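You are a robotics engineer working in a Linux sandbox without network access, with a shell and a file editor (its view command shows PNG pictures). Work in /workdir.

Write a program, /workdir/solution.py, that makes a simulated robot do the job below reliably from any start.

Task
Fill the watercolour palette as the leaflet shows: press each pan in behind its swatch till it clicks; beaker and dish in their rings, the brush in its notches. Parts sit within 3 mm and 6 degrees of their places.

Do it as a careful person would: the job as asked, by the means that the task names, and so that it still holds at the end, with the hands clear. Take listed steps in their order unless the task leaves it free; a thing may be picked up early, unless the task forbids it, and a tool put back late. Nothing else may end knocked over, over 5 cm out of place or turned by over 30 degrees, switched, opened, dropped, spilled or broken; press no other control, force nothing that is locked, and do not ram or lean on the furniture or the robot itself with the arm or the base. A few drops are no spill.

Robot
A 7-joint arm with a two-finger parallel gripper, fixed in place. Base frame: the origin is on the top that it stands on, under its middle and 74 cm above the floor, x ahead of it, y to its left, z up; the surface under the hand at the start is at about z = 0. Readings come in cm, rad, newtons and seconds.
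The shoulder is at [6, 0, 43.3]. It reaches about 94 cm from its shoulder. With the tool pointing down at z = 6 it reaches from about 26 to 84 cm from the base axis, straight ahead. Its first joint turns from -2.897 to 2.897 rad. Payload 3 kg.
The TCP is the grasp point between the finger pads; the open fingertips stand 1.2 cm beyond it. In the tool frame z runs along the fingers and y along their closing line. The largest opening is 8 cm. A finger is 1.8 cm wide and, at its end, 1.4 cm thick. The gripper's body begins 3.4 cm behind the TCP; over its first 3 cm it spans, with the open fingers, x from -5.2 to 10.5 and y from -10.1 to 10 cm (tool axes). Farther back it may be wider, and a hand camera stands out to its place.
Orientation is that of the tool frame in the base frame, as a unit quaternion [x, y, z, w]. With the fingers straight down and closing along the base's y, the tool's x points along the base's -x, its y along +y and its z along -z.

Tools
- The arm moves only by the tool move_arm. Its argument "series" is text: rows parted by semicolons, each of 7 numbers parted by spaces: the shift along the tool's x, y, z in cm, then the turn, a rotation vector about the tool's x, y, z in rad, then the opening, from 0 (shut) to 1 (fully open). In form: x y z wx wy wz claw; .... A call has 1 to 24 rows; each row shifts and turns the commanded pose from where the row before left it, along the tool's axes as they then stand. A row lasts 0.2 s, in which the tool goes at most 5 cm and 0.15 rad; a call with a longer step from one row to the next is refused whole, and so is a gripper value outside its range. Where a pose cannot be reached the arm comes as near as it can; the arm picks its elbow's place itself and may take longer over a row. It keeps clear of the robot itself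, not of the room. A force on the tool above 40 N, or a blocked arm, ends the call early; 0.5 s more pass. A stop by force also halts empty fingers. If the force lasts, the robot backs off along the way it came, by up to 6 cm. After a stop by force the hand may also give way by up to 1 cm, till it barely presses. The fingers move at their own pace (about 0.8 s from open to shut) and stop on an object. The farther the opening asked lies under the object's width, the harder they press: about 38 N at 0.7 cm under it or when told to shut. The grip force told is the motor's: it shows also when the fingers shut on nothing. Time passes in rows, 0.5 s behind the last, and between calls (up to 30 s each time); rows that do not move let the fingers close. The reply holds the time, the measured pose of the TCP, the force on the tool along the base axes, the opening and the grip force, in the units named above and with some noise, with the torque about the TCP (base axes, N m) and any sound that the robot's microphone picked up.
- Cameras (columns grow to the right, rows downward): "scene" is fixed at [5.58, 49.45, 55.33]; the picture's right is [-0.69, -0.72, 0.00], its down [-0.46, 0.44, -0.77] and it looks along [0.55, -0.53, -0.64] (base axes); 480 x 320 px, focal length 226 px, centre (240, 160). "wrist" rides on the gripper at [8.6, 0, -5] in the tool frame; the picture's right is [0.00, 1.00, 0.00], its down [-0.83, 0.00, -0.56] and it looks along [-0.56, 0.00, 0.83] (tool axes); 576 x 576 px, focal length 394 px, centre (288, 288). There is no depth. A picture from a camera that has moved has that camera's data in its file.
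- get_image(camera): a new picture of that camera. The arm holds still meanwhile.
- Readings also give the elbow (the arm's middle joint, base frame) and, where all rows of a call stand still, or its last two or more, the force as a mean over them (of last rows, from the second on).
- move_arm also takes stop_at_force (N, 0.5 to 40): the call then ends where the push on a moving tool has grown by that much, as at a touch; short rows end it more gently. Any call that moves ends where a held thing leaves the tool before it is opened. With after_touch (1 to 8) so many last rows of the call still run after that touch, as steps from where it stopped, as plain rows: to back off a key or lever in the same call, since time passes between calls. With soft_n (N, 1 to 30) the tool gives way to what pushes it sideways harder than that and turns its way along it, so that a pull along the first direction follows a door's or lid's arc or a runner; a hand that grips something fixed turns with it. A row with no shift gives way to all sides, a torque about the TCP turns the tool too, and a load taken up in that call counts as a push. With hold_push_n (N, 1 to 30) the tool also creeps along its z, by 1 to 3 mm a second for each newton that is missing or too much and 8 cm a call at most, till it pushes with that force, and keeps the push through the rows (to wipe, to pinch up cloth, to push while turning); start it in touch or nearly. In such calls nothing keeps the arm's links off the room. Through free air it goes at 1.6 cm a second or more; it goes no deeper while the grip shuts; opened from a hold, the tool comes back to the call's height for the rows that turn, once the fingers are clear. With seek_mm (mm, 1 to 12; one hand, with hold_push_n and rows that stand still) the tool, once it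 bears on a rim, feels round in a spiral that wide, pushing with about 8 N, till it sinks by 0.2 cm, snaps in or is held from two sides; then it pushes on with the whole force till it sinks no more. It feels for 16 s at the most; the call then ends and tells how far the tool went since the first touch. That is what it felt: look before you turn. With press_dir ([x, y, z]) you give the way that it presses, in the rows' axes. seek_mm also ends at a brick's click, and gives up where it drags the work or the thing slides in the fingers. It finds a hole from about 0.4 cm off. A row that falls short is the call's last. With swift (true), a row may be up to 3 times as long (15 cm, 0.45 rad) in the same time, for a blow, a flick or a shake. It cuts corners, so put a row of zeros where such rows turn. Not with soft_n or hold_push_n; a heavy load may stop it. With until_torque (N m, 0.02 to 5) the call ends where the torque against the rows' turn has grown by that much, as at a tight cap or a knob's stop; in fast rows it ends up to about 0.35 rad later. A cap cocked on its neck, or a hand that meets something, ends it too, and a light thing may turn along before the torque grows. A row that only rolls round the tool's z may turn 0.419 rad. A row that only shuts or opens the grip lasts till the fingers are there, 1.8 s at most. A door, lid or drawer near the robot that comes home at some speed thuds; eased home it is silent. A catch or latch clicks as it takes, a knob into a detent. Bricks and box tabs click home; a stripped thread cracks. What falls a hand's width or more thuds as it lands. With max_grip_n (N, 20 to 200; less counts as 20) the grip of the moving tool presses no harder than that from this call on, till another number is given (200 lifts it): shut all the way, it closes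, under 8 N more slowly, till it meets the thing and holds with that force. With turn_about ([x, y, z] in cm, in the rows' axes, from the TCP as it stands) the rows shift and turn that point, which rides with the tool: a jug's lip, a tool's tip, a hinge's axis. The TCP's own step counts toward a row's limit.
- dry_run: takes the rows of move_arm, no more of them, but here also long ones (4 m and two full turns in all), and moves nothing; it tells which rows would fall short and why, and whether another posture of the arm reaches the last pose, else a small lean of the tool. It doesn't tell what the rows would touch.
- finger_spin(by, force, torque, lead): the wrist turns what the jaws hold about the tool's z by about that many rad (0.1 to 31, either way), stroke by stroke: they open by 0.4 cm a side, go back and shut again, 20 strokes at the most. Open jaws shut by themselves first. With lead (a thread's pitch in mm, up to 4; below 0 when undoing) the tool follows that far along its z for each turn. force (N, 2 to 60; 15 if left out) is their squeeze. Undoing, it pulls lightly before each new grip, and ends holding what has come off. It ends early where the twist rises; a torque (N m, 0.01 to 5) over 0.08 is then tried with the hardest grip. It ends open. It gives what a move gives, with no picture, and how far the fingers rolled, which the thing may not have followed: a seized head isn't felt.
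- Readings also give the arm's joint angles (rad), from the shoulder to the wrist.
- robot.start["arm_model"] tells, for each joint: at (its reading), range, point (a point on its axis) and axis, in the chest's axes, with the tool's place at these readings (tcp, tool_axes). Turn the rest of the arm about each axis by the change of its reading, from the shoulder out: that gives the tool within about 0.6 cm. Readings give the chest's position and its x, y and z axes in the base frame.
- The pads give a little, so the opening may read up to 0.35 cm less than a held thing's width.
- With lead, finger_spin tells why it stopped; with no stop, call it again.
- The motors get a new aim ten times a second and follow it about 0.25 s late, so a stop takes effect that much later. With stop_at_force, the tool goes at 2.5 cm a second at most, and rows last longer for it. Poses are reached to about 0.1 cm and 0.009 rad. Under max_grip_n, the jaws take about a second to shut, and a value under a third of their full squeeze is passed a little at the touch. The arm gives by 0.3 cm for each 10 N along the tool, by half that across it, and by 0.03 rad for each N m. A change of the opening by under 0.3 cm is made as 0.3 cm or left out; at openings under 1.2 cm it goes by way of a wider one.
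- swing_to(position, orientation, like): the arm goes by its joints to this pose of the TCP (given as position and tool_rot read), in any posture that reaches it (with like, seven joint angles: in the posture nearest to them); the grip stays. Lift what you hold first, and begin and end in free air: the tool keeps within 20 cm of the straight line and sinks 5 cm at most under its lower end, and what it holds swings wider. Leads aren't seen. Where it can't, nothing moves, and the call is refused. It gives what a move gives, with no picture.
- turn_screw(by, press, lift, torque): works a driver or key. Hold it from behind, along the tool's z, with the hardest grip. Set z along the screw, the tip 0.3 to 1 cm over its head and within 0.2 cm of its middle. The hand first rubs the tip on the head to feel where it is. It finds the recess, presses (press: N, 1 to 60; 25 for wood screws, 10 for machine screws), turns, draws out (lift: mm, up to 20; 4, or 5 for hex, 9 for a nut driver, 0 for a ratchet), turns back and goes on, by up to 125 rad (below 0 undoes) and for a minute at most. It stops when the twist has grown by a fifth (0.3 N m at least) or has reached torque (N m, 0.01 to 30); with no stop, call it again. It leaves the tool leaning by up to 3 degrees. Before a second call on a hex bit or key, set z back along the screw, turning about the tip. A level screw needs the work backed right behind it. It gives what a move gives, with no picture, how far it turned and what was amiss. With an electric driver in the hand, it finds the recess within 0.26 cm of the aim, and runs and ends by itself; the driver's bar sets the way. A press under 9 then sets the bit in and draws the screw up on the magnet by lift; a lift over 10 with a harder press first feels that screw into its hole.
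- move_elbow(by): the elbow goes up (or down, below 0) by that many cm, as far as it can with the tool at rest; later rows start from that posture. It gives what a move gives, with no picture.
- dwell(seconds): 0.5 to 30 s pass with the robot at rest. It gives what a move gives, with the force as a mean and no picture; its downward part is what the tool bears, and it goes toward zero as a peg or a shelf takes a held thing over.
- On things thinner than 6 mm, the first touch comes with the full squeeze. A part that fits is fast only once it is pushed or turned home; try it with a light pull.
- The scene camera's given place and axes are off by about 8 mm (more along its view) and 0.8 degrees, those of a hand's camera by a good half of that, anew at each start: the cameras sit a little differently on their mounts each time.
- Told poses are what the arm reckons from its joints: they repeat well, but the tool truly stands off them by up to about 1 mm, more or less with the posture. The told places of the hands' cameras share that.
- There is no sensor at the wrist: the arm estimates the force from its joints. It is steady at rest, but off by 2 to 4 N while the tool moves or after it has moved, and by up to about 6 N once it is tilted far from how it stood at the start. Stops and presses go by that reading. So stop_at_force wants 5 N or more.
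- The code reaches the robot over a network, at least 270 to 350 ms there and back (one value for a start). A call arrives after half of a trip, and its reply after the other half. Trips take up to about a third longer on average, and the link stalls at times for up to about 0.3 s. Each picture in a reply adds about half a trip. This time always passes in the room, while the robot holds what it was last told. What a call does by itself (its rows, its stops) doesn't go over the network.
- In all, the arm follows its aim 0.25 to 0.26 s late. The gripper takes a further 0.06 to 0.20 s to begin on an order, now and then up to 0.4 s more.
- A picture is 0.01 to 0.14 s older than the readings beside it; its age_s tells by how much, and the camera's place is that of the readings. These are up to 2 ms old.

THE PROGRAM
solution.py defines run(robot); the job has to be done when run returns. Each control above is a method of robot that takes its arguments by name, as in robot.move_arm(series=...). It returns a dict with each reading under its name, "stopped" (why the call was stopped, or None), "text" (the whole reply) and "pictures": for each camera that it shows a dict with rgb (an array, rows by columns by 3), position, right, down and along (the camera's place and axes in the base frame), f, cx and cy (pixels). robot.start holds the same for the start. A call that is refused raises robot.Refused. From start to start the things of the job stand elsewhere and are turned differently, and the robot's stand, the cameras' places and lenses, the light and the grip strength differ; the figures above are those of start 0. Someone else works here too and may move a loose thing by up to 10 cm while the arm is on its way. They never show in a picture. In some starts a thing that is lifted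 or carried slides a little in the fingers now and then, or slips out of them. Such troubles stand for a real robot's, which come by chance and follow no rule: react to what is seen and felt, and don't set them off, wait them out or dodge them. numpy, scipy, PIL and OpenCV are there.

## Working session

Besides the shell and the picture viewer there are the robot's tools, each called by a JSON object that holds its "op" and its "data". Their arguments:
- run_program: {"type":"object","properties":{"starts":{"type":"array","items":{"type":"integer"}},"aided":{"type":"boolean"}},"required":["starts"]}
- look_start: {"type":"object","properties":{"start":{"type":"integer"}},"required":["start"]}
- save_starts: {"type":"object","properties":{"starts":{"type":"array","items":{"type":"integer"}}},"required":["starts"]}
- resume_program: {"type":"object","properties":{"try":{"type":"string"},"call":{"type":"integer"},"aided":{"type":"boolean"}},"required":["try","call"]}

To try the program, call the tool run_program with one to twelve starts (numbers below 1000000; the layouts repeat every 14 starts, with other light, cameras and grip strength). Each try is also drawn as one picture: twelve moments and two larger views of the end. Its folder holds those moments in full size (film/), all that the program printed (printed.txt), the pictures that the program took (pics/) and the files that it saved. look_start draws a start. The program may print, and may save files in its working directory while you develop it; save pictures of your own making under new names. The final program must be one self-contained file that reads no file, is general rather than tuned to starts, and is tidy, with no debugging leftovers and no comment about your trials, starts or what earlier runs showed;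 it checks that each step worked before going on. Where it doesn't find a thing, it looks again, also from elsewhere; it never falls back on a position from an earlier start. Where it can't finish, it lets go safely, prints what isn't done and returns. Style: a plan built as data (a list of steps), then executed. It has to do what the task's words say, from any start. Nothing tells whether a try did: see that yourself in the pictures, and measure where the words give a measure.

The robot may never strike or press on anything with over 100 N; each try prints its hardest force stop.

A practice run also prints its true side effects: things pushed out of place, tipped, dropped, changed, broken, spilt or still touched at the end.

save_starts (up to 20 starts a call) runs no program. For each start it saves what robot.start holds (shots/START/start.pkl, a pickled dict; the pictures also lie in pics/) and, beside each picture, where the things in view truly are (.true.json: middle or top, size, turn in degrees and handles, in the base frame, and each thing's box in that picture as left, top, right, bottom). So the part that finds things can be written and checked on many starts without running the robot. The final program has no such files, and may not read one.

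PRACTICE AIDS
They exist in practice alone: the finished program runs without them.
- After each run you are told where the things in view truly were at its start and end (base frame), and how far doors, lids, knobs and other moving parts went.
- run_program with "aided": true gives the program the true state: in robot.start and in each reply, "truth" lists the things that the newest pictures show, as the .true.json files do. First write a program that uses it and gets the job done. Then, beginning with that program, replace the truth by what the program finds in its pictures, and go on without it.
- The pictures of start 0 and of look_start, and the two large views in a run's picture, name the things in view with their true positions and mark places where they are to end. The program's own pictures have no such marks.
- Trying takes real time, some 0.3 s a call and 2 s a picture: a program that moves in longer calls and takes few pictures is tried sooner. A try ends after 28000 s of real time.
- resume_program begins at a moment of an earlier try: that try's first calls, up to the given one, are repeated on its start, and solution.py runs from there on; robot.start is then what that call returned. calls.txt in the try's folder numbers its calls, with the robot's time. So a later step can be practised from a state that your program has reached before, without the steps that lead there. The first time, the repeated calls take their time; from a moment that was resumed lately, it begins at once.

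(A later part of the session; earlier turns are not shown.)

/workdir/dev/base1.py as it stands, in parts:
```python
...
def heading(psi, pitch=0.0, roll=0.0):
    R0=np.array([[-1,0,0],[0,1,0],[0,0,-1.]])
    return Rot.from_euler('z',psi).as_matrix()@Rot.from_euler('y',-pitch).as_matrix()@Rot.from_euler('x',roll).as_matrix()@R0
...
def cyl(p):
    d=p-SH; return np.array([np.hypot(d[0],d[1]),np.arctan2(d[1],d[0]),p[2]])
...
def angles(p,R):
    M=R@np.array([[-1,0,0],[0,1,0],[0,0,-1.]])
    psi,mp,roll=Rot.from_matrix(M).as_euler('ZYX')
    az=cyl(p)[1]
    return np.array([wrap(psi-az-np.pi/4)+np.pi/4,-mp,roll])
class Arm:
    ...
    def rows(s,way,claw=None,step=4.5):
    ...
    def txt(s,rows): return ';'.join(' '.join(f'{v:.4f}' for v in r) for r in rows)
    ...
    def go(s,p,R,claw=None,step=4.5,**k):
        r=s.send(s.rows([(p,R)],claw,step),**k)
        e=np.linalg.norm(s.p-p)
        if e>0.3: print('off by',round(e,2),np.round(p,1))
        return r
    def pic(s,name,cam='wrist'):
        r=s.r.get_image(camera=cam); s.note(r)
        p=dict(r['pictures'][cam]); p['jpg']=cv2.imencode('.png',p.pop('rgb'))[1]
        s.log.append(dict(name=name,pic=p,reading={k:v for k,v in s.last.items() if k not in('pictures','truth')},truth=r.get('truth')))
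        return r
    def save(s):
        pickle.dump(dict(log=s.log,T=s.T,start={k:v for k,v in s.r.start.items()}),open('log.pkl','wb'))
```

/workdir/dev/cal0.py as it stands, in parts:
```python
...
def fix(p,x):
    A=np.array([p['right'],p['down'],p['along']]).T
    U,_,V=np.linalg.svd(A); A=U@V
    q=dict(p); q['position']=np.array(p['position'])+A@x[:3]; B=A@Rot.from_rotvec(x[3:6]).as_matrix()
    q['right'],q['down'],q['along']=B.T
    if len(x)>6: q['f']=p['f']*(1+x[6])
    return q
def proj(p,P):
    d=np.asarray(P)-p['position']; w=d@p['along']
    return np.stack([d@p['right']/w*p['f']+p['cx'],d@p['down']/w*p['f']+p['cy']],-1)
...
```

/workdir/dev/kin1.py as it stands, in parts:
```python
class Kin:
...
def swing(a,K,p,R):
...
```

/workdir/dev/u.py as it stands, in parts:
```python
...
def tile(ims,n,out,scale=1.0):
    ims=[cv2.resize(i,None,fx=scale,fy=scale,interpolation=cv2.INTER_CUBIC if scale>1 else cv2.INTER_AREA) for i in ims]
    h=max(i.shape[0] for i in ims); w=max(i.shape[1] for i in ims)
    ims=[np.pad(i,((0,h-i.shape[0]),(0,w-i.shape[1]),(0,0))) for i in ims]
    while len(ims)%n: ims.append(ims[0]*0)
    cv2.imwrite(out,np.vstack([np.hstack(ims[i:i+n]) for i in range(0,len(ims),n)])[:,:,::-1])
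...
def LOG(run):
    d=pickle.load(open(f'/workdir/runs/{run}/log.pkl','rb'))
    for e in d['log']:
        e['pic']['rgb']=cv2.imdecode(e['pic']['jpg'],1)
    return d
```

{"op": "run_program", "data": {"starts": [14,15,16,17,18,19,20], "aided": true}}

```text
start 14: the program crashed; ended at 9 s after 7 calls; force stops 0; side effects: none; picture: runs/006_start14/film.png
truly, at the start (base frame, cm): water beaker middle [46.3, -27.5, 2.6], turned -5.0 degrees; porcelain dish middle [46.8, -13.0, 1.0], turned -144.0 degrees; mop brush middle [76.5, 25.6, 1.9], turned -140.0 degrees; yellow paint pan middle [42.8, -6.2, 0.7], turned -108.0 degrees; orange paint pan middle [54.6, 34.1, 0.7], turned -111.0 degrees; pink paint pan middle [66.6, 26.3, 0.7], turned -76.0 degrees; purple paint pan middle [27.3, 6.2, 0.7], turned -135.0 degrees; blue paint pan middle [48.0, 26.4, 0.7], turned -146.0 degrees; teal paint pan middle [72.3, 34.2, 0.7], turned 139.0 degrees; green paint pan middle [34.9, -5.9, 0.7], turned -154.0 degrees; brown paint pan middle [61.4, 38.1, 0.7], turned -165.0 degrees; black paint pan middle [36.9, -12.4, 0.7], turned 50.0 degrees; grey paint pan middle [28.7, 17.3, 0.7], turned -131.0 degrees; white paint pan middle [61.8, 29.7, 0.7], turned -129.0 degrees
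truly, at the end (base frame, cm): water beaker middle [46.3, -27.5, 2.6], turned -5.0 degrees; porcelain dish middle [46.8, -13.0, 1.0], turned -144.0 degrees; mop brush middle [76.5, 25.6, 1.9], turned -140.0 degrees; yellow paint pan middle [42.8, -6.2, 0.7], turned -108.0 degrees; orange paint pan middle [54.6, 34.1, 0.7], turned -111.0 degrees; red paint pan middle [28.9, -11.6, 0.7], turned -131.0 degrees; pink paint pan middle [66.6, 26.3, 0.7], turned -76.0 degrees; purple paint pan middle [27.3, 6.2, 0.7], turned -135.0 degrees; blue paint pan middle [48.0, 26.4, 0.7], turned -146.0 degrees; teal paint pan middle [72.3, 34.2, 0.7], turned 139.0 degrees; green paint pan middle [34.9, -5.9, 0.7], turned -154.0 degrees; brown paint pan middle [61.4, 38.1, 0.7], turned -165.0 degrees; black paint pan middle [36.9, -12.4, 0.7], turned 50.0 degrees; grey paint pan middle [28.7, 17.3, 0.7], turned -131.0 degrees; white paint pan middle [61.8, 29.7, 0.7], turned -129.0 degrees
Traceback (most recent call last):
  File "solution.py", line 108, in run
    b=a.T['palette board']; c=np.array(b['centre']); c[2]=0; yaw=np.radians(b['yaw'])
      ~~~^^^^^^^^^^^^^^^^^
KeyError: 'palette board'

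start 15: the program ran to its end; ended at 44 s after 29 calls; force stops 0; side effects: none; picture: runs/006_start15/film.png
truly, at the start (base frame, cm): mop brush middle [83.1, 28.2, 1.9], turned -111.0 degrees; orange paint pan middle [61.6, 45.5, 0.7], turned 56.0 degrees; pink paint pan middle [53.4, 37.3, 0.7], turned -147.0 degrees; purple paint pan middle [31.8, 18.3, 0.7], turned -173.0 degrees; blue paint pan middle [60.3, 38.1, 0.7], turned -125.0 degrees; teal paint pan middle [71.8, 36.2, 0.7], turned -123.0 degrees; brown paint pan middle [57.1, 42.2, 0.7], turned -7.0 degrees; white paint pan middle [52.8, 46.8, 0.7], turned -119.0 degrees; palette board middle [53.0, 17.7, 1.8], turned -135.0 degrees
truly, at the end (base frame, cm): water beaker middle [51.3, -5.6, 2.6], turned 8.0 degrees; porcelain dish middle [19.5, -9.8, 1.0], turned 54.0 degrees; yellow paint pan middle [37.6, -6.0, 0.7], turned -131.0 degrees; red paint pan middle [45.1, -0.4, 0.7], turned -143.0 degrees; purple paint pan middle [31.8, 18.3, 0.7], turned -173.0 degrees; green paint pan middle [36.9, 3.5, 0.7], turned -131.0 degrees; black paint pan middle [26.3, 1.5, 0.7], turned -158.0 degrees; grey paint pan middle [29.9, 5.9, 0.7], turned -163.0 degrees; palette board middle [53.0, 17.7, 1.8], turned -135.0 degrees

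start 16: the program crashed; ended at 10 s after 7 calls; force stops 0; side effects: none; picture: runs/006_start16/film.png
truly, at the start (base frame, cm): water beaker middle [38.7, -67.4, 2.6], turned 114.0 degrees; porcelain dish middle [37.3, -56.8, 1.0], turned -56.0 degrees; mop brush middle [37.7, -4.2, 1.9], turned -88.0 degrees; yellow paint pan middle [27.9, -61.1, 0.7], turned -121.0 degrees; orange paint pan middle [32.0, -3.8, 0.7], turned -49.0 degrees; red paint pan middle [31.8, -70.5, 0.7], turned -87.0 degrees; pink paint pan middle [30.4, -15.6, 0.7], turned 162.0 degrees; purple paint pan middle [13.3, -59.5, 0.7], turned -120.0 degrees; blue paint pan middle [18.2, -14.1, 0.7], turned -96.0 degrees; teal paint pan middle [29.4, -9.6, 0.7], turned -49.0 degrees; green paint pan middle [28.6, -53.5, 0.7], turned -115.0 degrees; brown paint pan middle [9.6, -16.3, 0.7], turned -125.0 degrees; black paint pan middle [23.9, -71.0, 0.7], turned -74.0 degrees; grey paint pan middle [11.5, -44.8, 0.7], turned -81.0 degrees; white paint pan middle [25.6, -14.6, 0.7], turned -85.0 degrees; spare brush rest middle [37.7, -3.6, 1.2], turned -88.0 degrees
truly, at the end (base frame, cm): water beaker middle [38.7, -67.4, 2.6], turned 114.0 degrees; porcelain dish middle [37.3, -56.8, 1.0], turned -56.0 degrees; mop brush middle [37.7, -4.2, 1.9], turned -88.0 degrees; yellow paint pan middle [27.9, -61.1, 0.7], turned -121.0 degrees; orange paint pan middle [32.0, -3.8, 0.7], turned -49.0 degrees; red paint pan middle [31.8, -70.5, 0.7], turned -87.0 degrees; pink paint pan middle [30.4, -15.6, 0.7], turned 162.0 degrees; purple paint pan middle [13.3, -59.5, 0.7], turned -120.0 degrees; blue paint pan middle [18.2, -14.1, 0.7], turned -96.0 degrees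; teal paint pan middle [29.4, -9.6, 0.7], turned -49.0 degrees; green paint pan middle [28.6, -53.5, 0.7], turned -115.0 degrees; brown paint pan middle [9.6, -16.3, 0.7], turned -125.0 degrees; black paint pan middle [23.9, -71.0, 0.7], turned -74.0 degrees; grey paint pan middle [11.5, -44.8, 0.7], turned -81.0 degrees; white paint pan middle [25.6, -14.6, 0.7], turned -85.0 degrees; spare brush rest middle [37.7, -3.6, 1.2], turned -88.0 degrees
Traceback (most recent call last):
  File "solution.py", line 108, in run
    b=a.T['palette board']; c=np.array(b['centre']); c[2]=0; yaw=np.radians(b['yaw'])
      ~~~^^^^^^^^^^^^^^^^^
KeyError: 'palette board'

start 17: the program ran to its end; ended at 41 s after 29 calls; force stops 0; side effects: none; picture: runs/006_start17/film.png
truly, at the start (base frame, cm): water beaker middle [44.9, -5.0, 2.6], turned -90.0 degrees; porcelain dish middle [29.8, -20.2, 1.0], turned -20.0 degrees; mop brush middle [76.4, 30.0, 1.9], turned -129.0 degrees; yellow paint pan middle [40.6, -0.3, 0.7], turned -139.0 degrees; orange paint pan middle [75.5, 39.7, 0.7], turned -134.0 degrees; red paint pan middle [30.8, -5.4, 0.7], turned -104.0 degrees; pink paint pan middle [47.4, 34.3, 0.7], turned -56.0 degrees; purple paint pan middle [25.5, 12.4, 0.7], turned -119.0 degrees; blue paint pan middle [66.4, 34.4, 0.7], turned -116.0 degrees; teal paint pan middle [70.7, 36.1, 0.7], turned -138.0 degrees; green paint pan middle [35.1, 4.2, 0.7], turned -137.0 degrees; brown paint pan middle [50.3, 43.1, 0.7], turned -150.0 degrees; black paint pan middle [27.7, 3.1, 0.7], turned -123.0 degrees; grey paint pan middle [30.6, 7.1, 0.7], turned -164.0 degrees; white paint pan middle [55.4, 46.7, 0.7], turned -168.0 degrees;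 palette board middle [53.0, 17.7, 1.8], turned -135.0 degrees
truly, at the end (base frame, cm): water beaker middle [44.9, -5.0, 2.6], turned -90.0 degrees; porcelain dish middle [29.8, -20.2, 1.0], turned -20.0 degrees; mop brush middle [76.4, 30.0, 1.9], turned -129.0 degrees; yellow paint pan middle [40.6, -0.3, 0.7], turned -139.0 degrees; orange paint pan middle [75.5, 39.7, 0.7], turned -134.0 degrees; red paint pan middle [30.8, -5.4, 0.7], turned -104.0 degrees; pink paint pan middle [47.4, 34.3, 0.7], turned -56.0 degrees; purple paint pan middle [25.5, 12.4, 0.7], turned -119.0 degrees; blue paint pan middle [66.4, 34.4, 0.7], turned -116.0 degrees; teal paint pan middle [70.7, 36.1, 0.7], turned -138.0 degrees; green paint pan middle [35.1, 4.2, 0.7], turned -137.0 degrees; brown paint pan middle [50.3, 43.1, 0.7], turned -150.0 degrees; black paint pan middle [27.7, 3.1, 0.7], turned -123.0 degrees; grey paint pan middle [30.6, 7.1, 0.7], turned -164.0 degrees; white paint pan middle [55.4, 46.7, 0.7], turned -168.0 degrees; palette board middle [53.0, 17.7, 1.8], turned -135.0 degrees

start 18: the program ran to its end; ended at 39 s after 29 calls; force stops 0; side effects: none; picture: runs/006_start18/film.png
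truly, at the start (base frame, cm): water beaker middle [76.7, 19.1, 2.6], turned 105.0 degrees; porcelain dish middle [62.8, 39.8, 1.0], turned -73.0 degrees; yellow paint pan middle [55.0, 38.5, 0.7], turned -33.0 degrees; red paint pan middle [61.8, 29.7, 0.7], turned -30.0 degrees; purple paint pan middle [58.4, 14.2, 0.7], turned -8.0 degrees; green paint pan middle [53.6, 32.8, 0.7], turned 17.0 degrees; black paint pan middle [70.3, 19.1, 0.7], turned -13.0 degrees; grey paint pan middle [47.9, 9.9, 0.7], turned -20.0 degrees; palette board middle [35.0, 30.0, 1.8], turned 0.0 degrees
truly, at the end (base frame, cm): water beaker middle [76.7, 19.1, 2.6], turned 105.0 degrees; porcelain dish middle [62.8, 39.8, 1.0], turned -73.0 degrees; yellow paint pan middle [55.0, 38.5, 0.7], turned -33.0 degrees; red paint pan middle [61.8, 29.7, 0.7], turned -30.0 degrees; purple paint pan middle [58.4, 14.2, 0.7], turned -8.0 degrees; green paint pan middle [53.6, 32.8, 0.7], turned 17.0 degrees; black paint pan middle [70.3, 19.1, 0.7], turned -13.0 degrees; grey paint pan middle [47.9, 9.9, 0.7], turned -20.0 degrees; palette board middle [35.0, 30.0, 1.8], turned 0.0 degrees

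start 19: the program crashed; ended at 11 s after 7 calls; force stops 0; side effects: none; picture: runs/006_start19/film.png
truly, at the start (base frame, cm): water beaker middle [56.0, 34.6, 2.6], turned -51.0 degrees; porcelain dish middle [22.6, 14.0, 1.0], turned -83.0 degrees; mop brush middle [66.4, 45.6, 1.9], turned -119.0 degrees; yellow paint pan middle [29.5, 22.1, 0.7], turned -128.0 degrees; orange paint pan middle [56.5, 51.6, 0.7], turned -134.0 degrees; red paint pan middle [18.4, 20.3, 0.7], turned -126.0 degrees; pink paint pan middle [52.5, 49.7, 0.7], turned -138.0 degrees; purple paint pan middle [16.3, 42.9, 0.7], turned -111.0 degrees; blue paint pan middle [41.7, 61.2, 0.7], turned -149.0 degrees; teal paint pan middle [62.6, 53.1, 0.7], turned -151.0 degrees; green paint pan middle [23.8, 28.3, 0.7], turned -128.0 degrees; brown paint pan middle [36.8, 66.2, 0.7], turned 178.0 degrees; black paint pan middle [7.3, 36.4, 0.7], turned -150.0 degrees; grey paint pan middle [20.0, 46.7, 0.7], turned -123.0 degrees; white paint pan middle [49.3, 65.7, 0.7], turned -167.0 degrees
truly, at the end (base frame, cm): water beaker middle [56.0, 34.6, 2.6], turned -51.0 degrees; porcelain dish middle [22.6, 14.0, 1.0], turned -83.0 degrees; mop brush middle [66.4, 45.6, 1.9], turned -119.0 degrees; yellow paint pan middle [29.5, 22.1, 0.7], turned -128.0 degrees; orange paint pan middle [56.5, 51.6, 0.7], turned -134.0 degrees; red paint pan middle [18.4, 20.3, 0.7], turned -126.0 degrees; pink paint pan middle [52.5, 49.7, 0.7], turned -138.0 degrees; purple paint pan middle [16.3, 42.9, 0.7], turned -111.0 degrees; blue paint pan middle [41.7, 61.2, 0.7], turned -149.0 degrees; teal paint pan middle [62.6, 53.1, 0.7], turned -151.0 degrees; green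 paint pan middle [23.8, 28.3, 0.7], turned -128.0 degrees; brown paint pan middle [36.8, 66.2, 0.7], turned 178.0 degrees; black paint pan middle [7.3, 36.4, 0.7], turned -150.0 degrees; grey paint pan middle [20.0, 46.7, 0.7], turned -123.0 degrees; white paint pan middle [49.3, 65.7, 0.7], turned -167.0 degrees
Traceback (most recent call last):
  File "solution.py", line 108, in run
    b=a.T['palette board']; c=np.array(b['centre']); c[2]=0; yaw=np.radians(b['yaw'])
      ~~~^^^^^^^^^^^^^^^^^
KeyError: 'palette board'

start 20: the program crashed; ended at 11 s after 7 calls; force stops 0; side effects: none; picture: runs/006_start20/film.png
truly, at the start (base frame, cm): water beaker middle [69.6, 39.7, 2.6], turned -128.0 degrees; porcelain dish middle [86.8, 22.5, 1.0], turned -124.0 degrees; mop brush middle [14.1, 35.2, 1.9], turned -10.0 degrees; yellow paint pan middle [75.2, 33.1, 0.7], turned 1.0 degrees; orange paint pan middle [13.7, 26.8, 0.7], turned 17.0 degrees; red paint pan middle [79.0, 38.1, 0.7], turned -17.0 degrees; pink paint pan middle [26.6, 29.9, 0.7], turned 16.0 degrees; purple paint pan middle [71.6, 26.9, 0.7], turned 27.0 degrees; blue paint pan middle [25.8, 14.4, 0.7], turned -159.0 degrees; teal paint pan middle [21.3, 28.2, 0.7], turned -133.0 degrees; green paint pan middle [65.1, 32.1, 0.7], turned -18.0 degrees; brown paint pan middle [25.4, 19.9, 0.7], turned 16.0 degrees; black paint pan middle [77.2, 10.5, 0.7], turned 41.0 degrees; grey paint pan middle [56.2, 10.3, 0.7], turned -6.0 degrees; white paint pan middle [17.0, 11.6, 0.7], turned -32.0 degrees; spare brush rest middle [13.5, 35.3, 1.2], turned -10.0 degrees
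truly, at the end (base frame, cm): water beaker middle [69.6, 39.7, 2.6], turned -128.0 degrees; porcelain dish middle [86.8, 22.5, 1.0], turned -124.0 degrees; mop brush middle [14.1, 35.2, 1.9], turned -10.0 degrees; yellow paint pan middle [75.2, 33.1, 0.7], turned 1.0 degrees; orange paint pan middle [13.7, 26.8, 0.7], turned 17.0 degrees; red paint pan middle [79.0, 38.1, 0.7], turned -17.0 degrees; pink paint pan middle [26.6, 29.9, 0.7], turned 16.0 degrees; blue paint pan middle [25.8, 14.4, 0.7], turned -159.0 degrees; teal paint pan middle [21.3, 28.2, 0.7], turned -133.0 degrees; green paint pan middle [65.1, 32.1, 0.7], turned -18.0 degrees; brown paint pan middle [25.4, 19.9, 0.7], turned 16.0 degrees; black paint pan middle [77.2, 10.5, 0.7], turned 41.0 degrees; grey paint pan middle [56.2, 10.3, 0.7], turned -6.0 degrees; white paint pan middle [17.0, 11.6, 0.7], turned -32.0 degrees; leaflet middle [39.5, 55.2, 13.3], turned 12.0 degrees; spare brush rest middle [13.5, 35.3, 1.2], turned -10.0 degrees
Traceback (most recent call last):
  File "solution.py", line 108, in run
    b=a.T['palette board']; c=np.array(b['centre']); c[2]=0; yaw=np.radians(b['yaw'])
      ~~~^^^^^^^^^^^^^^^^^
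KeyError: 'palette board'
```

```bash
cd /workdir; cat dev/base1.py dev/kin1.py > solution.py; cat >> solution.py <<'E'
import re
def run(robot):
    np.set_printoptions(suppress=True)
    a=Arm(robot); K=Kin(robot.start)
    swing(a,K,np.array([42,10,22.]),heading(0.2,-0.2))
    out=[]
    def dry(way):
        p,R=a.p,a.R; rows=[]
        for p1,R1 in way:
            rows.append(np.r_[R.T@(p1-p),Rot.from_matrix(R.T@R1).as_rotvec(),a.claw]); p,R=p1,R1
        return robot.dry_run(series=a.txt(rows))['text']
    first=True
    for y in (12,):
      for h in (0,45,90,135,180):
        for tilt in (0,15,30,45,60):
          for z in (1.5,):
            R=Rot.from_euler('y',np.radians(tilt)).as_matrix()@heading(np.radians(h))
            Rm=Rot.from_euler('y',np.radians(tilt/2)).as_matrix()@heading(np.radians(h/2))
            xs=np.arange(31,10,-1.)
            t=dry([(np.array([40,y,15.]),Rm),(np.array([36,y,z]),R)]+[(np.array([x,y,z]),R) for x in xs])
            if first: print(t); first=False
            m=re.search(r'row (\d+)',t)
            print(y,h,tilt,z,'first short x',xs[int(m.group(1))-3] if m and int(m.group(1))>2 else None,t[:260])
E
```

```text
(no output)
```

{"op": "run_program", "data": {"starts": [13]}}

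```text
start 13: the program ran to its end; ended at 11 s after 26 calls; force stops 0; side effects: none; picture: runs/007_start13/film.png
truly, at the start (base frame, cm): water beaker middle [40.1, 0.7, 2.6], turned 98.0 degrees; mop brush middle [81.0, 36.4, 1.9], turned -133.0 degrees; yellow paint pan middle [43.6, 8.7, 0.7], turned -141.0 degrees; leaflet middle [65.9, -1.8, 13.3], turned -127.0 degrees; palette board middle [53.0, 24.8, 1.8], turned -135.0 degrees
truly, at the end (base frame, cm): water beaker middle [40.1, 0.7, 2.6], turned 98.0 degrees; mop brush middle [81.0, 36.4, 1.9], turned -133.0 degrees; yellow paint pan middle [43.6, 8.7, 0.7], turned -141.0 degrees; orange paint pan middle [76.1, 41.9, 0.7], turned -125.0 degrees; red paint pan middle [33.8, 5.7, 0.7], turned -136.0 degrees; green paint pan middle [35.6, 11.2, 0.7], turned -111.0 degrees; black paint pan middle [25.1, 16.5, 0.7], turned -165.0 degrees; grey paint pan middle [31.3, 22.8, 0.7], turned -171.0 degrees; palette board middle [53.0, 24.8, 1.8], turned -135.0 degrees; leaflet middle [65.9, -1.8, 13.3], turned -127.0 degrees
0, 21, 22, 23 (row 16: the arm would meet the robot's body; short by 0.8 cm and 0.0 rad; no clear posture reaches the last pose from here)
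12 90 60 1.5 first short x 16.0 would fall short: row 18, 19, 20, 21, 22, 23 (row 18: the arm would meet the robot's body; short by 0.9 cm and 0.0 rad; no clear posture reaches the last pose from here)
12 135 0 1.5 first short x 22.0 would fall short: row 12, 13, 14, 15, 16, 17, 18, 19, 20, 21, 22, 23 (row 12: the arm would meet the robot's body; short by 0.9 cm and 0.0 rad; no clear posture reaches the last pose from here)
12 135 15 1.5 first short x 21.0 would fall short: row 13, 14, 15, 16, 17, 18, 19, 20, 21, 22, 23 (row 13: the arm would meet the robot's body; short by 0.4 cm and 0.0 rad; no clear posture reaches the last pose from here)
12 135 30 1.5 first short x 19.0 would fall short: row 15, 16, 17, 18, 19, 20, 21, 22, 23 (row 15: the arm would meet the robot's body; short by 0.5 cm and 0.0 rad; no clear posture reaches the last pose from here)
12 135 45 1.5 first short x 17.0 would fall short: row 17, 18, 19, 20, 21, 22, 23 (row 17: the arm would meet the robot's body; short by 0.6 cm and 0.0 rad; no clear posture reaches the last pose from here)
12 135 60 1.5 first short x 15.0 would fall short: row 19, 20, 21, 22, 23 (row 19: the arm would meet the robot's body; short by 0.6 cm and 0.0 rad; no clear posture reaches the last pose from here)
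12 180 0 1.5 first short x 19.0 would fall short: row 15, 16, 17, 18, 19, 20, 21, 22, 23 (row 15: the arm would meet the robot's body; short by 1.0 cm and 0.0 rad; no clear posture reaches the last pose from here)
12 180 15 1.5 first short x 18.0 would fall short: row 16, 17, 18, 19, 20, 21, 22, 23 (row 16: the arm would meet the robot's body; short by 0.6 cm and 0.0 rad; no clear posture reaches the last pose from here)
12 180 30 1.5 first short x 16.0 would fall short: row 18, 19, 20, 21, 22, 23 (row 18: the arm would meet the robot's body; short by 1.0 cm and 0.0 rad; no clear posture reaches the last pose from here)
12 180 45 1.5 first short x 14.0 would fall short: row 20, 21, 22, 23 (row 20: the arm would meet the robot's body; short by 1.3 cm and 0.0 rad; no clear posture reaches the last pose from here)
12 180 60 1.5 first short x 13.0 would fall short: row 21, 22, 23 (row 21: the arm would meet the robot's body; short by 0.5 cm and 0.0 rad; no clear posture reaches the last pose from here; it does with the tool turned by [0.0, 0.524, 0.0] rad about the base axes)
```

```bash
cd /workdir; sed -E 's/would fall short: row [0-9, ]+//; s/no clear posture reaches the last pose from here/NCP/' runs/007_start13/printed.txt | cut -c1-150
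```

```text
(row 9: joint 6 at its end (1 is at the shoulder); short by 1.0 cm and 0.0 rad; NCP)
12 0 0 1.5 first short x 25.0 (row 9: joint 6 at its end (1 is at the shoulder); short by 1.0 cm and 0.0 rad; NCP)
12 0 15 1.5 first short x 22.0 (row 12: the arm would meet the robot's body; short by 1.2 cm and 0.0 rad; NCP)
12 0 30 1.5 first short x 13.0 (row 21: the arm would meet the robot's body; short by 1.0 cm and 0.0 rad; NCP; it does with the tool turned by [0.0, 0
12 0 45 1.5 first short x 11.0 (row 23: the arm would meet the robot's body; short by 1.3 cm and 0.0 rad; NCP; it does with the tool turned by [0.0, 0
12 0 60 1.5 first short x None every row is in reach
12 45 0 1.5 first short x 23.0 (row 11: the arm would meet the robot's body; short by 0.4 cm and 0.0 rad; NCP)
12 45 15 1.5 first short x 21.0 (row 13: the arm would meet the robot's body; short by 0.4 cm and 0.0 rad; NCP)
12 45 30 1.5 first short x 19.0 (row 15: the arm would meet the robot's body; short by 0.5 cm and 0.0 rad; NCP)
12 45 45 1.5 first short x 17.0 (row 17: the arm would meet the robot's body; short by 0.6 cm and 0.0 rad; NCP)
12 45 60 1.5 first short x 15.0 (row 19: the arm would meet the robot's body; short by 0.6 cm and 0.0 rad; NCP)
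12 90 0 1.5 first short x 25.0 (row 9: joint 6 at its end (1 is at the shoulder); short by 1.0 cm and 0.0 rad; NCP)
12 90 15 1.5 first short x 23.0 (row 11: the arm would meet the robot's body; short by 0.4 cm and 0.0 rad; NCP)
12 90 30 1.5 first short x 21.0 (row 13: the arm would meet the robot's body; short by 0.4 cm and 0.0 rad; NCP)
12 90 45 1.5 first short x 18.0 (row 16: the arm would meet the robot's body; short by 0.8 cm and 0.0 rad; NCP)
12 90 60 1.5 first short x 16.0 (row 18: the arm would meet the robot's body; short by 0.9 cm and 0.0 rad; NCP)
12 135 0 1.5 first short x 22.0 (row 12: the arm would meet the robot's body; short by 0.9 cm and 0.0 rad; NCP)
12 135 15 1.5 first short x 21.0 (row 13: the arm would meet the robot's body; short by 0.4 cm and 0.0 rad; NCP)
12 135 30 1.5 first short x 19.0 (row 15: the arm would meet the robot's body; short by 0.5 cm and 0.0 rad; NCP)
12 135 45 1.5 first short x 17.0 (row 17: the arm would meet the robot's body; short by 0.6 cm and 0.0 rad; NCP)
12 135 60 1.5 first short x 15.0 (row 19: the arm would meet the robot's body; short by 0.6 cm and 0.0 rad; NCP)
12 180 0 1.5 first short x 19.0 (row 15: the arm would meet the robot's body; short by 1.0 cm and 0.0 rad; NCP)
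12 180 15 1.5 first short x 18.0 (row 16: the arm would meet the robot's body; short by 0.6 cm and 0.0 rad; NCP)
12 180 30 1.5 first short x 16.0 (row 18: the arm would meet the robot's body; short by 1.0 cm and 0.0 rad; NCP)
12 180 45 1.5 first short x 14.0 (row 20: the arm would meet the robot's body; short by 1.3 cm and 0.0 rad; NCP)
12 180 60 1.5 first short x 13.0 (row 21: the arm would meet the robot's body; short by 0.5 cm and 0.0 rad; NCP; it does with the tool turned by [0.0,
```

```bash
cd /workdir; cat dev/base1.py dev/kin1.py > solution.py; cat >> solution.py <<'E'
def run(robot):
    np.set_printoptions(suppress=True,precision=2)
    a=Arm(robot); K=Kin(robot.start)
    def look(t,psi,pitch,dist):
        R=heading(psi,pitch); along=R@np.array([-0.5615,0,0.8275])
        return swing(a,K,np.array(t)-along*dist-R@np.array([8.6,0,-5]),R)
    look([15,15,6],np.pi+.3,0.25,30); a.pic('plate')
    look([15,15,6],np.pi+.1,0.62,28); a.pic('plate')
    look([15,-8,6],np.pi-.6,0.25,30); a.pic('plate')
    look([15,18,6],np.pi+.7,0.3,28); a.pic('plate')
    P=np.array([37,34,0.]); az=cyl(P)[1]
    swing(a,K,P+[0,0,15],heading(az))
    for h,pitch,roll,z0,claw in [(0,0,0,3,0.5),(0,0,0,3,0),(0,-30,0,3.5,.5),(0,-45,0,3.5,.5),(0,-55,0,4.5,.5),(0,-65,0,5,.5),(0,0,-25,4,.5),(0,0,25,4,.5),(180,25,0,3.5,.5),(180,35,0,5,.5),(180,50,0,7.5,.5),(180,65,0,10,.5),(90,0,30,4,.3),(90,0,45,6.5,.3)]:
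        R=heading(az+np.radians(h),np.radians(pitch),np.radians(roll))
        if not swing(a,K,P+[0,0,14],R): continue
        a.go(P+[0,0,z0],R,claw=claw); f0=np.array(a.last['wrist_force'])
        a.go(P+[0,0,0],R,step=0.25,stop_at_force=6)
        r=robot.dwell(seconds=0.5)
        print('PROBE',h,pitch,roll,claw,'z',r['position'][2],'dF',np.array(r['wrist_force'])-f0,r['torque'],np.degrees(angles(a.p,a.R)))
        a.go(P+[0,0,14],R)
    a.save()
E
```

```text
(no output)
```

{"op": "run_program", "data": {"starts": [0]}}

```text
start 0: the program ran to its end; ended at 151 s after 79 calls; force stops 0; side effects: none; picture: runs/008_start0/film.png
truly, at the start (base frame, cm): water beaker middle [46.3, -27.5, 2.6], turned -5.0 degrees; porcelain dish middle [46.8, -13.0, 1.0], turned -144.0 degrees; mop brush middle [76.5, 25.5, 1.9], turned -140.0 degrees; yellow paint pan middle [42.8, -6.3, 0.7], turned -108.0 degrees; orange paint pan middle [54.6, 34.0, 0.7], turned -111.0 degrees; red paint pan middle [28.9, -11.6, 0.7], turned -131.0 degrees; pink paint pan middle [66.6, 26.3, 0.7], turned -76.0 degrees; purple paint pan middle [27.3, 6.2, 0.7], turned -135.0 degrees; blue paint pan middle [48.0, 26.4, 0.7], turned -146.0 degrees; teal paint pan middle [72.3, 34.2, 0.7], turned 139.0 degrees; green paint pan middle [34.9, -5.9, 0.7], turned -154.0 degrees; brown paint pan middle [61.4, 38.1, 0.7], turned -165.0 degrees; black paint pan middle [36.9, -12.5, 0.7], turned 50.0 degrees; grey paint pan middle [28.7, 17.3, 0.7], turned -131.0 degrees; white paint pan middle [61.8, 29.7, 0.7], turned -129.0 degrees; palette board middle [53.0, 10.6, 1.8], turned -135.0 degrees
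truly, at the end (base frame, cm): water beaker middle [46.3, -27.5, 2.6], turned -5.0 degrees; porcelain dish middle [46.8, -13.0, 1.0], turned -144.0 degrees; mop brush middle [76.5, 25.5, 1.9], turned -140.0 degrees; yellow paint pan middle [42.8, -6.3, 0.7], turned -108.0 degrees; red paint pan middle [28.9, -11.6, 0.7], turned -131.0 degrees; purple paint pan middle [27.3, 6.2, 0.7], turned -135.0 degrees; green paint pan middle [34.9, -5.9, 0.7], turned -154.0 degrees; black paint pan middle [36.9, -12.5, 0.7], turned 50.0 degrees; grey paint pan middle [28.7, 17.3, 0.7], turned -131.0 degrees; palette board middle [53.0, 10.6, 1.8], turned -135.0 degrees; spare brush rest middle [77.0, 25.9, 1.2], turned -140.0 degrees
 20.31, 58.81] | joints allow a turn about the tool's z of: [5.934, -1.047] | 
off by 1.47 [37. 34.  0.]
PROBE 180 25 0 0.5 z 1.47 dF [ 1.7 -0.7 -0.1] [0.13, -0.17, 0.08] [180.01  24.99  -0.04]
move t: 110.6 | position: [36.95, 34.04, 1.51] | tool_rot: [0.872, 0.386, -0.275, 0.119] | wrist_force: [1.0, -3.9, 2.1] | torque: [0.42, -0.27, -0.15] | grip_width: 4.0 | grip_force: 0.0 | joint angles: [0.817, 0.89, 0.014, 1.902, -0.01, 0.958, -3.135] | elbow: [26.3, 21.81, 56.79] | joints allow a turn about the tool's z of: [5.76, -1.047] | 
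off by 1.51 [37. 34.  0.]
PROBE 180 35 0 0.5 z 1.52 dF [ 3.  -2.7 -1.3] [0.4, -0.26, -0.15] [180.14  34.89  -0.33]
move t: 120.1 | position: [36.93, 33.99, 4.16] | tool_rot: [0.829, 0.367, -0.385, 0.17] | wrist_force: [-1.0, -1.9, 3.1] | torque: [0.41, -0.48, -0.08] | grip_width: 4.0 | grip_force: 0.1 | joint angles: [0.787, 0.974, 0.049, 1.679, -0.04, 1.36, -3.115] | elbow: [27.4, 22.11, 54.19] | joints allow a turn about the tool's z of: [5.76, -1.047] | 
off by 4.16 [37. 34.  0.]
PROBE 180 50 0 0.5 z 4.15 dF [0.8 0.6 0.5] [0.39, -0.47, -0.06] [180.09  49.8   -0.06]
move t: 129.3 | position: [37.0, 33.93, 6.94] | tool_rot: [0.771, 0.341, -0.491, 0.218] | wrist_force: [-0.1, -3.2, 2.0] | torque: [0.26, -0.36, -0.17] | grip_width: 4.0 | grip_force: 0.1 | joint angles: [0.773, 1.107, 0.072, 1.415, -0.054, 1.756, -3.105] | elbow: [28.51, 22.71, 50.11] | joints allow a turn about the tool's z of: [5.76, -1.047] | 
off by 6.94 [37. 34.  0.]
PROBE 180 65 0 0.5 z 6.95 dF [-0.7 -1.8 -0.6] [0.27, -0.38, -0.16] [180.02  65.01   0.18]
move t: 139.1 | position: [37.01, 34.07, 2.37] | tool_rot: [0.901, -0.349, -0.093, 0.241] | wrist_force: [-1.4, 0.3, 3.9] | torque: [0.09, -0.48, 0.36] | grip_width: 2.4 | grip_force: 0.1 | joint angles: [0.794, 0.831, 0.037, 1.991, -0.04, 0.845, -1.543] | elbow: [26.02, 20.8, 58.49] | joints allow a turn about the tool's z of: [4.189, -2.618] | 
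off by 2.37 [37. 34.  0.]
PROBE 90 0 30 0.3 z 2.37 dF [0.5 2.3 2.9] [0.09, -0.5, 0.37] [89.97 -0.04 29.94]
move t: 147.9 | position: [37.03, 34.14, 4.11] | tool_rot: [0.863, -0.332, -0.14, 0.354] | wrist_force: [-1.3, -1.2, 1.2] | torque: [0.09, -0.52, -0.02] | grip_width: 2.4 | grip_force: 0.0 | joint angles: [0.798, 0.922, 0.035, 1.763, -0.024, 1.239, -1.559] | elbow: [26.89, 21.8, 55.79] | joints allow a turn about the tool's z of: [4.189, -2.618] | 
off by 4.11 [37. 34.  0.]
PROBE 90 0 45 0.3 z 4.12 dF [-1.2  0.8  0.9] [0.1, -0.53, -0.03] [90.03  0.38 44.75]
```

```bash
cd /workdir; grep -E "PROBE|refus|fail" runs/008_start0/printed.txt | cut -c1-130; grep -m1 ^move runs/008_start0/printed.txt; python3 -c "
import sys; sys.path.insert(0,'dev')
from cal0 import *
d=LOG('008_start0')
x=np.array([-0.1006,0.3057,-0.3686,-0.0081,0.0063,0.0153])
ims=[]
for e in d['log']:
    p=fix(e['pic'],x); im=(255*(p['rgb']/255.)**.55).astype('u1')
    for z,c in((10,(0,255,0)),(7,(0,255,255))):
        for P in [(15,y,z) for y in np.arange(-13.5,21.6,2.5)]+[(xx,y,z) for xx in np.arange(15,-10,-2.5) for y in (-13.5,21.5)]:
            cv2.circle(im,tuple(np.round(proj(p,np.array(P))).astype(int)),1,c,-1)
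    ims.append(im[::-1,::-1])
tile(ims,2,'tmp/a.png',1.3)
"
```

```text
ik fail 1.7955547800271514 [ 25.6 -15.3  23.2]
PROBE 0 0 0 0.5 z 1.23 dF [-2.  -0.9  0.6] [-0.03, -0.37, 0.18] [0.02 0.05 0.1 ]
PROBE 0 0 0 0 z 1.22 dF [ 0.9 -0.5  0.4] [-0.24, -0.39, 0.07] [-0.12  0.2   0.16]
PROBE 0 -30 0 0.5 z 1.5 dF [ 1.  -0.8 -0.6] [-0.11, -0.2, 0.12] [  0.01 -30.16   0.01]
PROBE 0 -45 0 0.5 z 1.47 dF [ 0.  -1.7 -2.6] [0.35, -0.16, -0.1] [ -0.08 -45.12  -0.01]
PROBE 0 -55 0 0.5 z 1.69 dF [0.5 0.2 0.4] [0.14, -0.47, 0.16] [ -0.45 -55.02  -0.4 ]
PROBE 0 -65 0 0.5 z 2.8 dF [-2.1 -1.9  0.8] [0.58, -0.51, -0.05] [ -0.01 -64.9    0.05]
PROBE 0 0 -25 0.5 z 2.57 dF [ 0.6 -1.8  1.8] [-0.06, -0.44, 0.05] [ -0.19  -0.19 -24.77]
PROBE 0 0 25 0.5 z 2.56 dF [ 1.2  2.2 -1.2] [-0.24, -0.44, 0.0] [-0.01  0.   25.12]
PROBE 180 25 0 0.5 z 1.47 dF [ 1.7 -0.7 -0.1] [0.13, -0.17, 0.08] [180.01  24.99  -0.04]
PROBE 180 35 0 0.5 z 1.52 dF [ 3.  -2.7 -1.3] [0.4, -0.26, -0.15] [180.14  34.89  -0.33]
PROBE 180 50 0 0.5 z 4.15 dF [0.8 0.6 0.5] [0.39, -0.47, -0.06] [180.09  49.8   -0.06]
PROBE 180 65 0 0.5 z 6.95 dF [-0.7 -1.8 -0.6] [0.27, -0.38, -0.16] [180.02  65.01   0.18]
PROBE 90 0 30 0.3 z 2.37 dF [0.5 2.3 2.9] [0.09, -0.5, 0.37] [89.97 -0.04 29.94]
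PROBE 90 0 45 0.3 z 4.12 dF [-1.2  0.8  0.9] [0.1, -0.53, -0.03] [90.03  0.38 44.75]
move t: 26.0 | position: [37.06, 34.04, 1.23] | tool_rot: [-0.404, 0.915, 0.001, 0.0] | wrist_force: [-2.6, 0.0, 1.9] | torque: [-0.08, -0.4, 0.17] | grip_width: 4.0 | grip_force: 0.1 | joint angles: [0.826, 0.775, 0.002, 2.339, -0.014, 0.026, 0.01] | elbow: [24.99, 20.59, 60.1] | joints allow a turn about the tool's z of: [2.967, -4.538] | 
```

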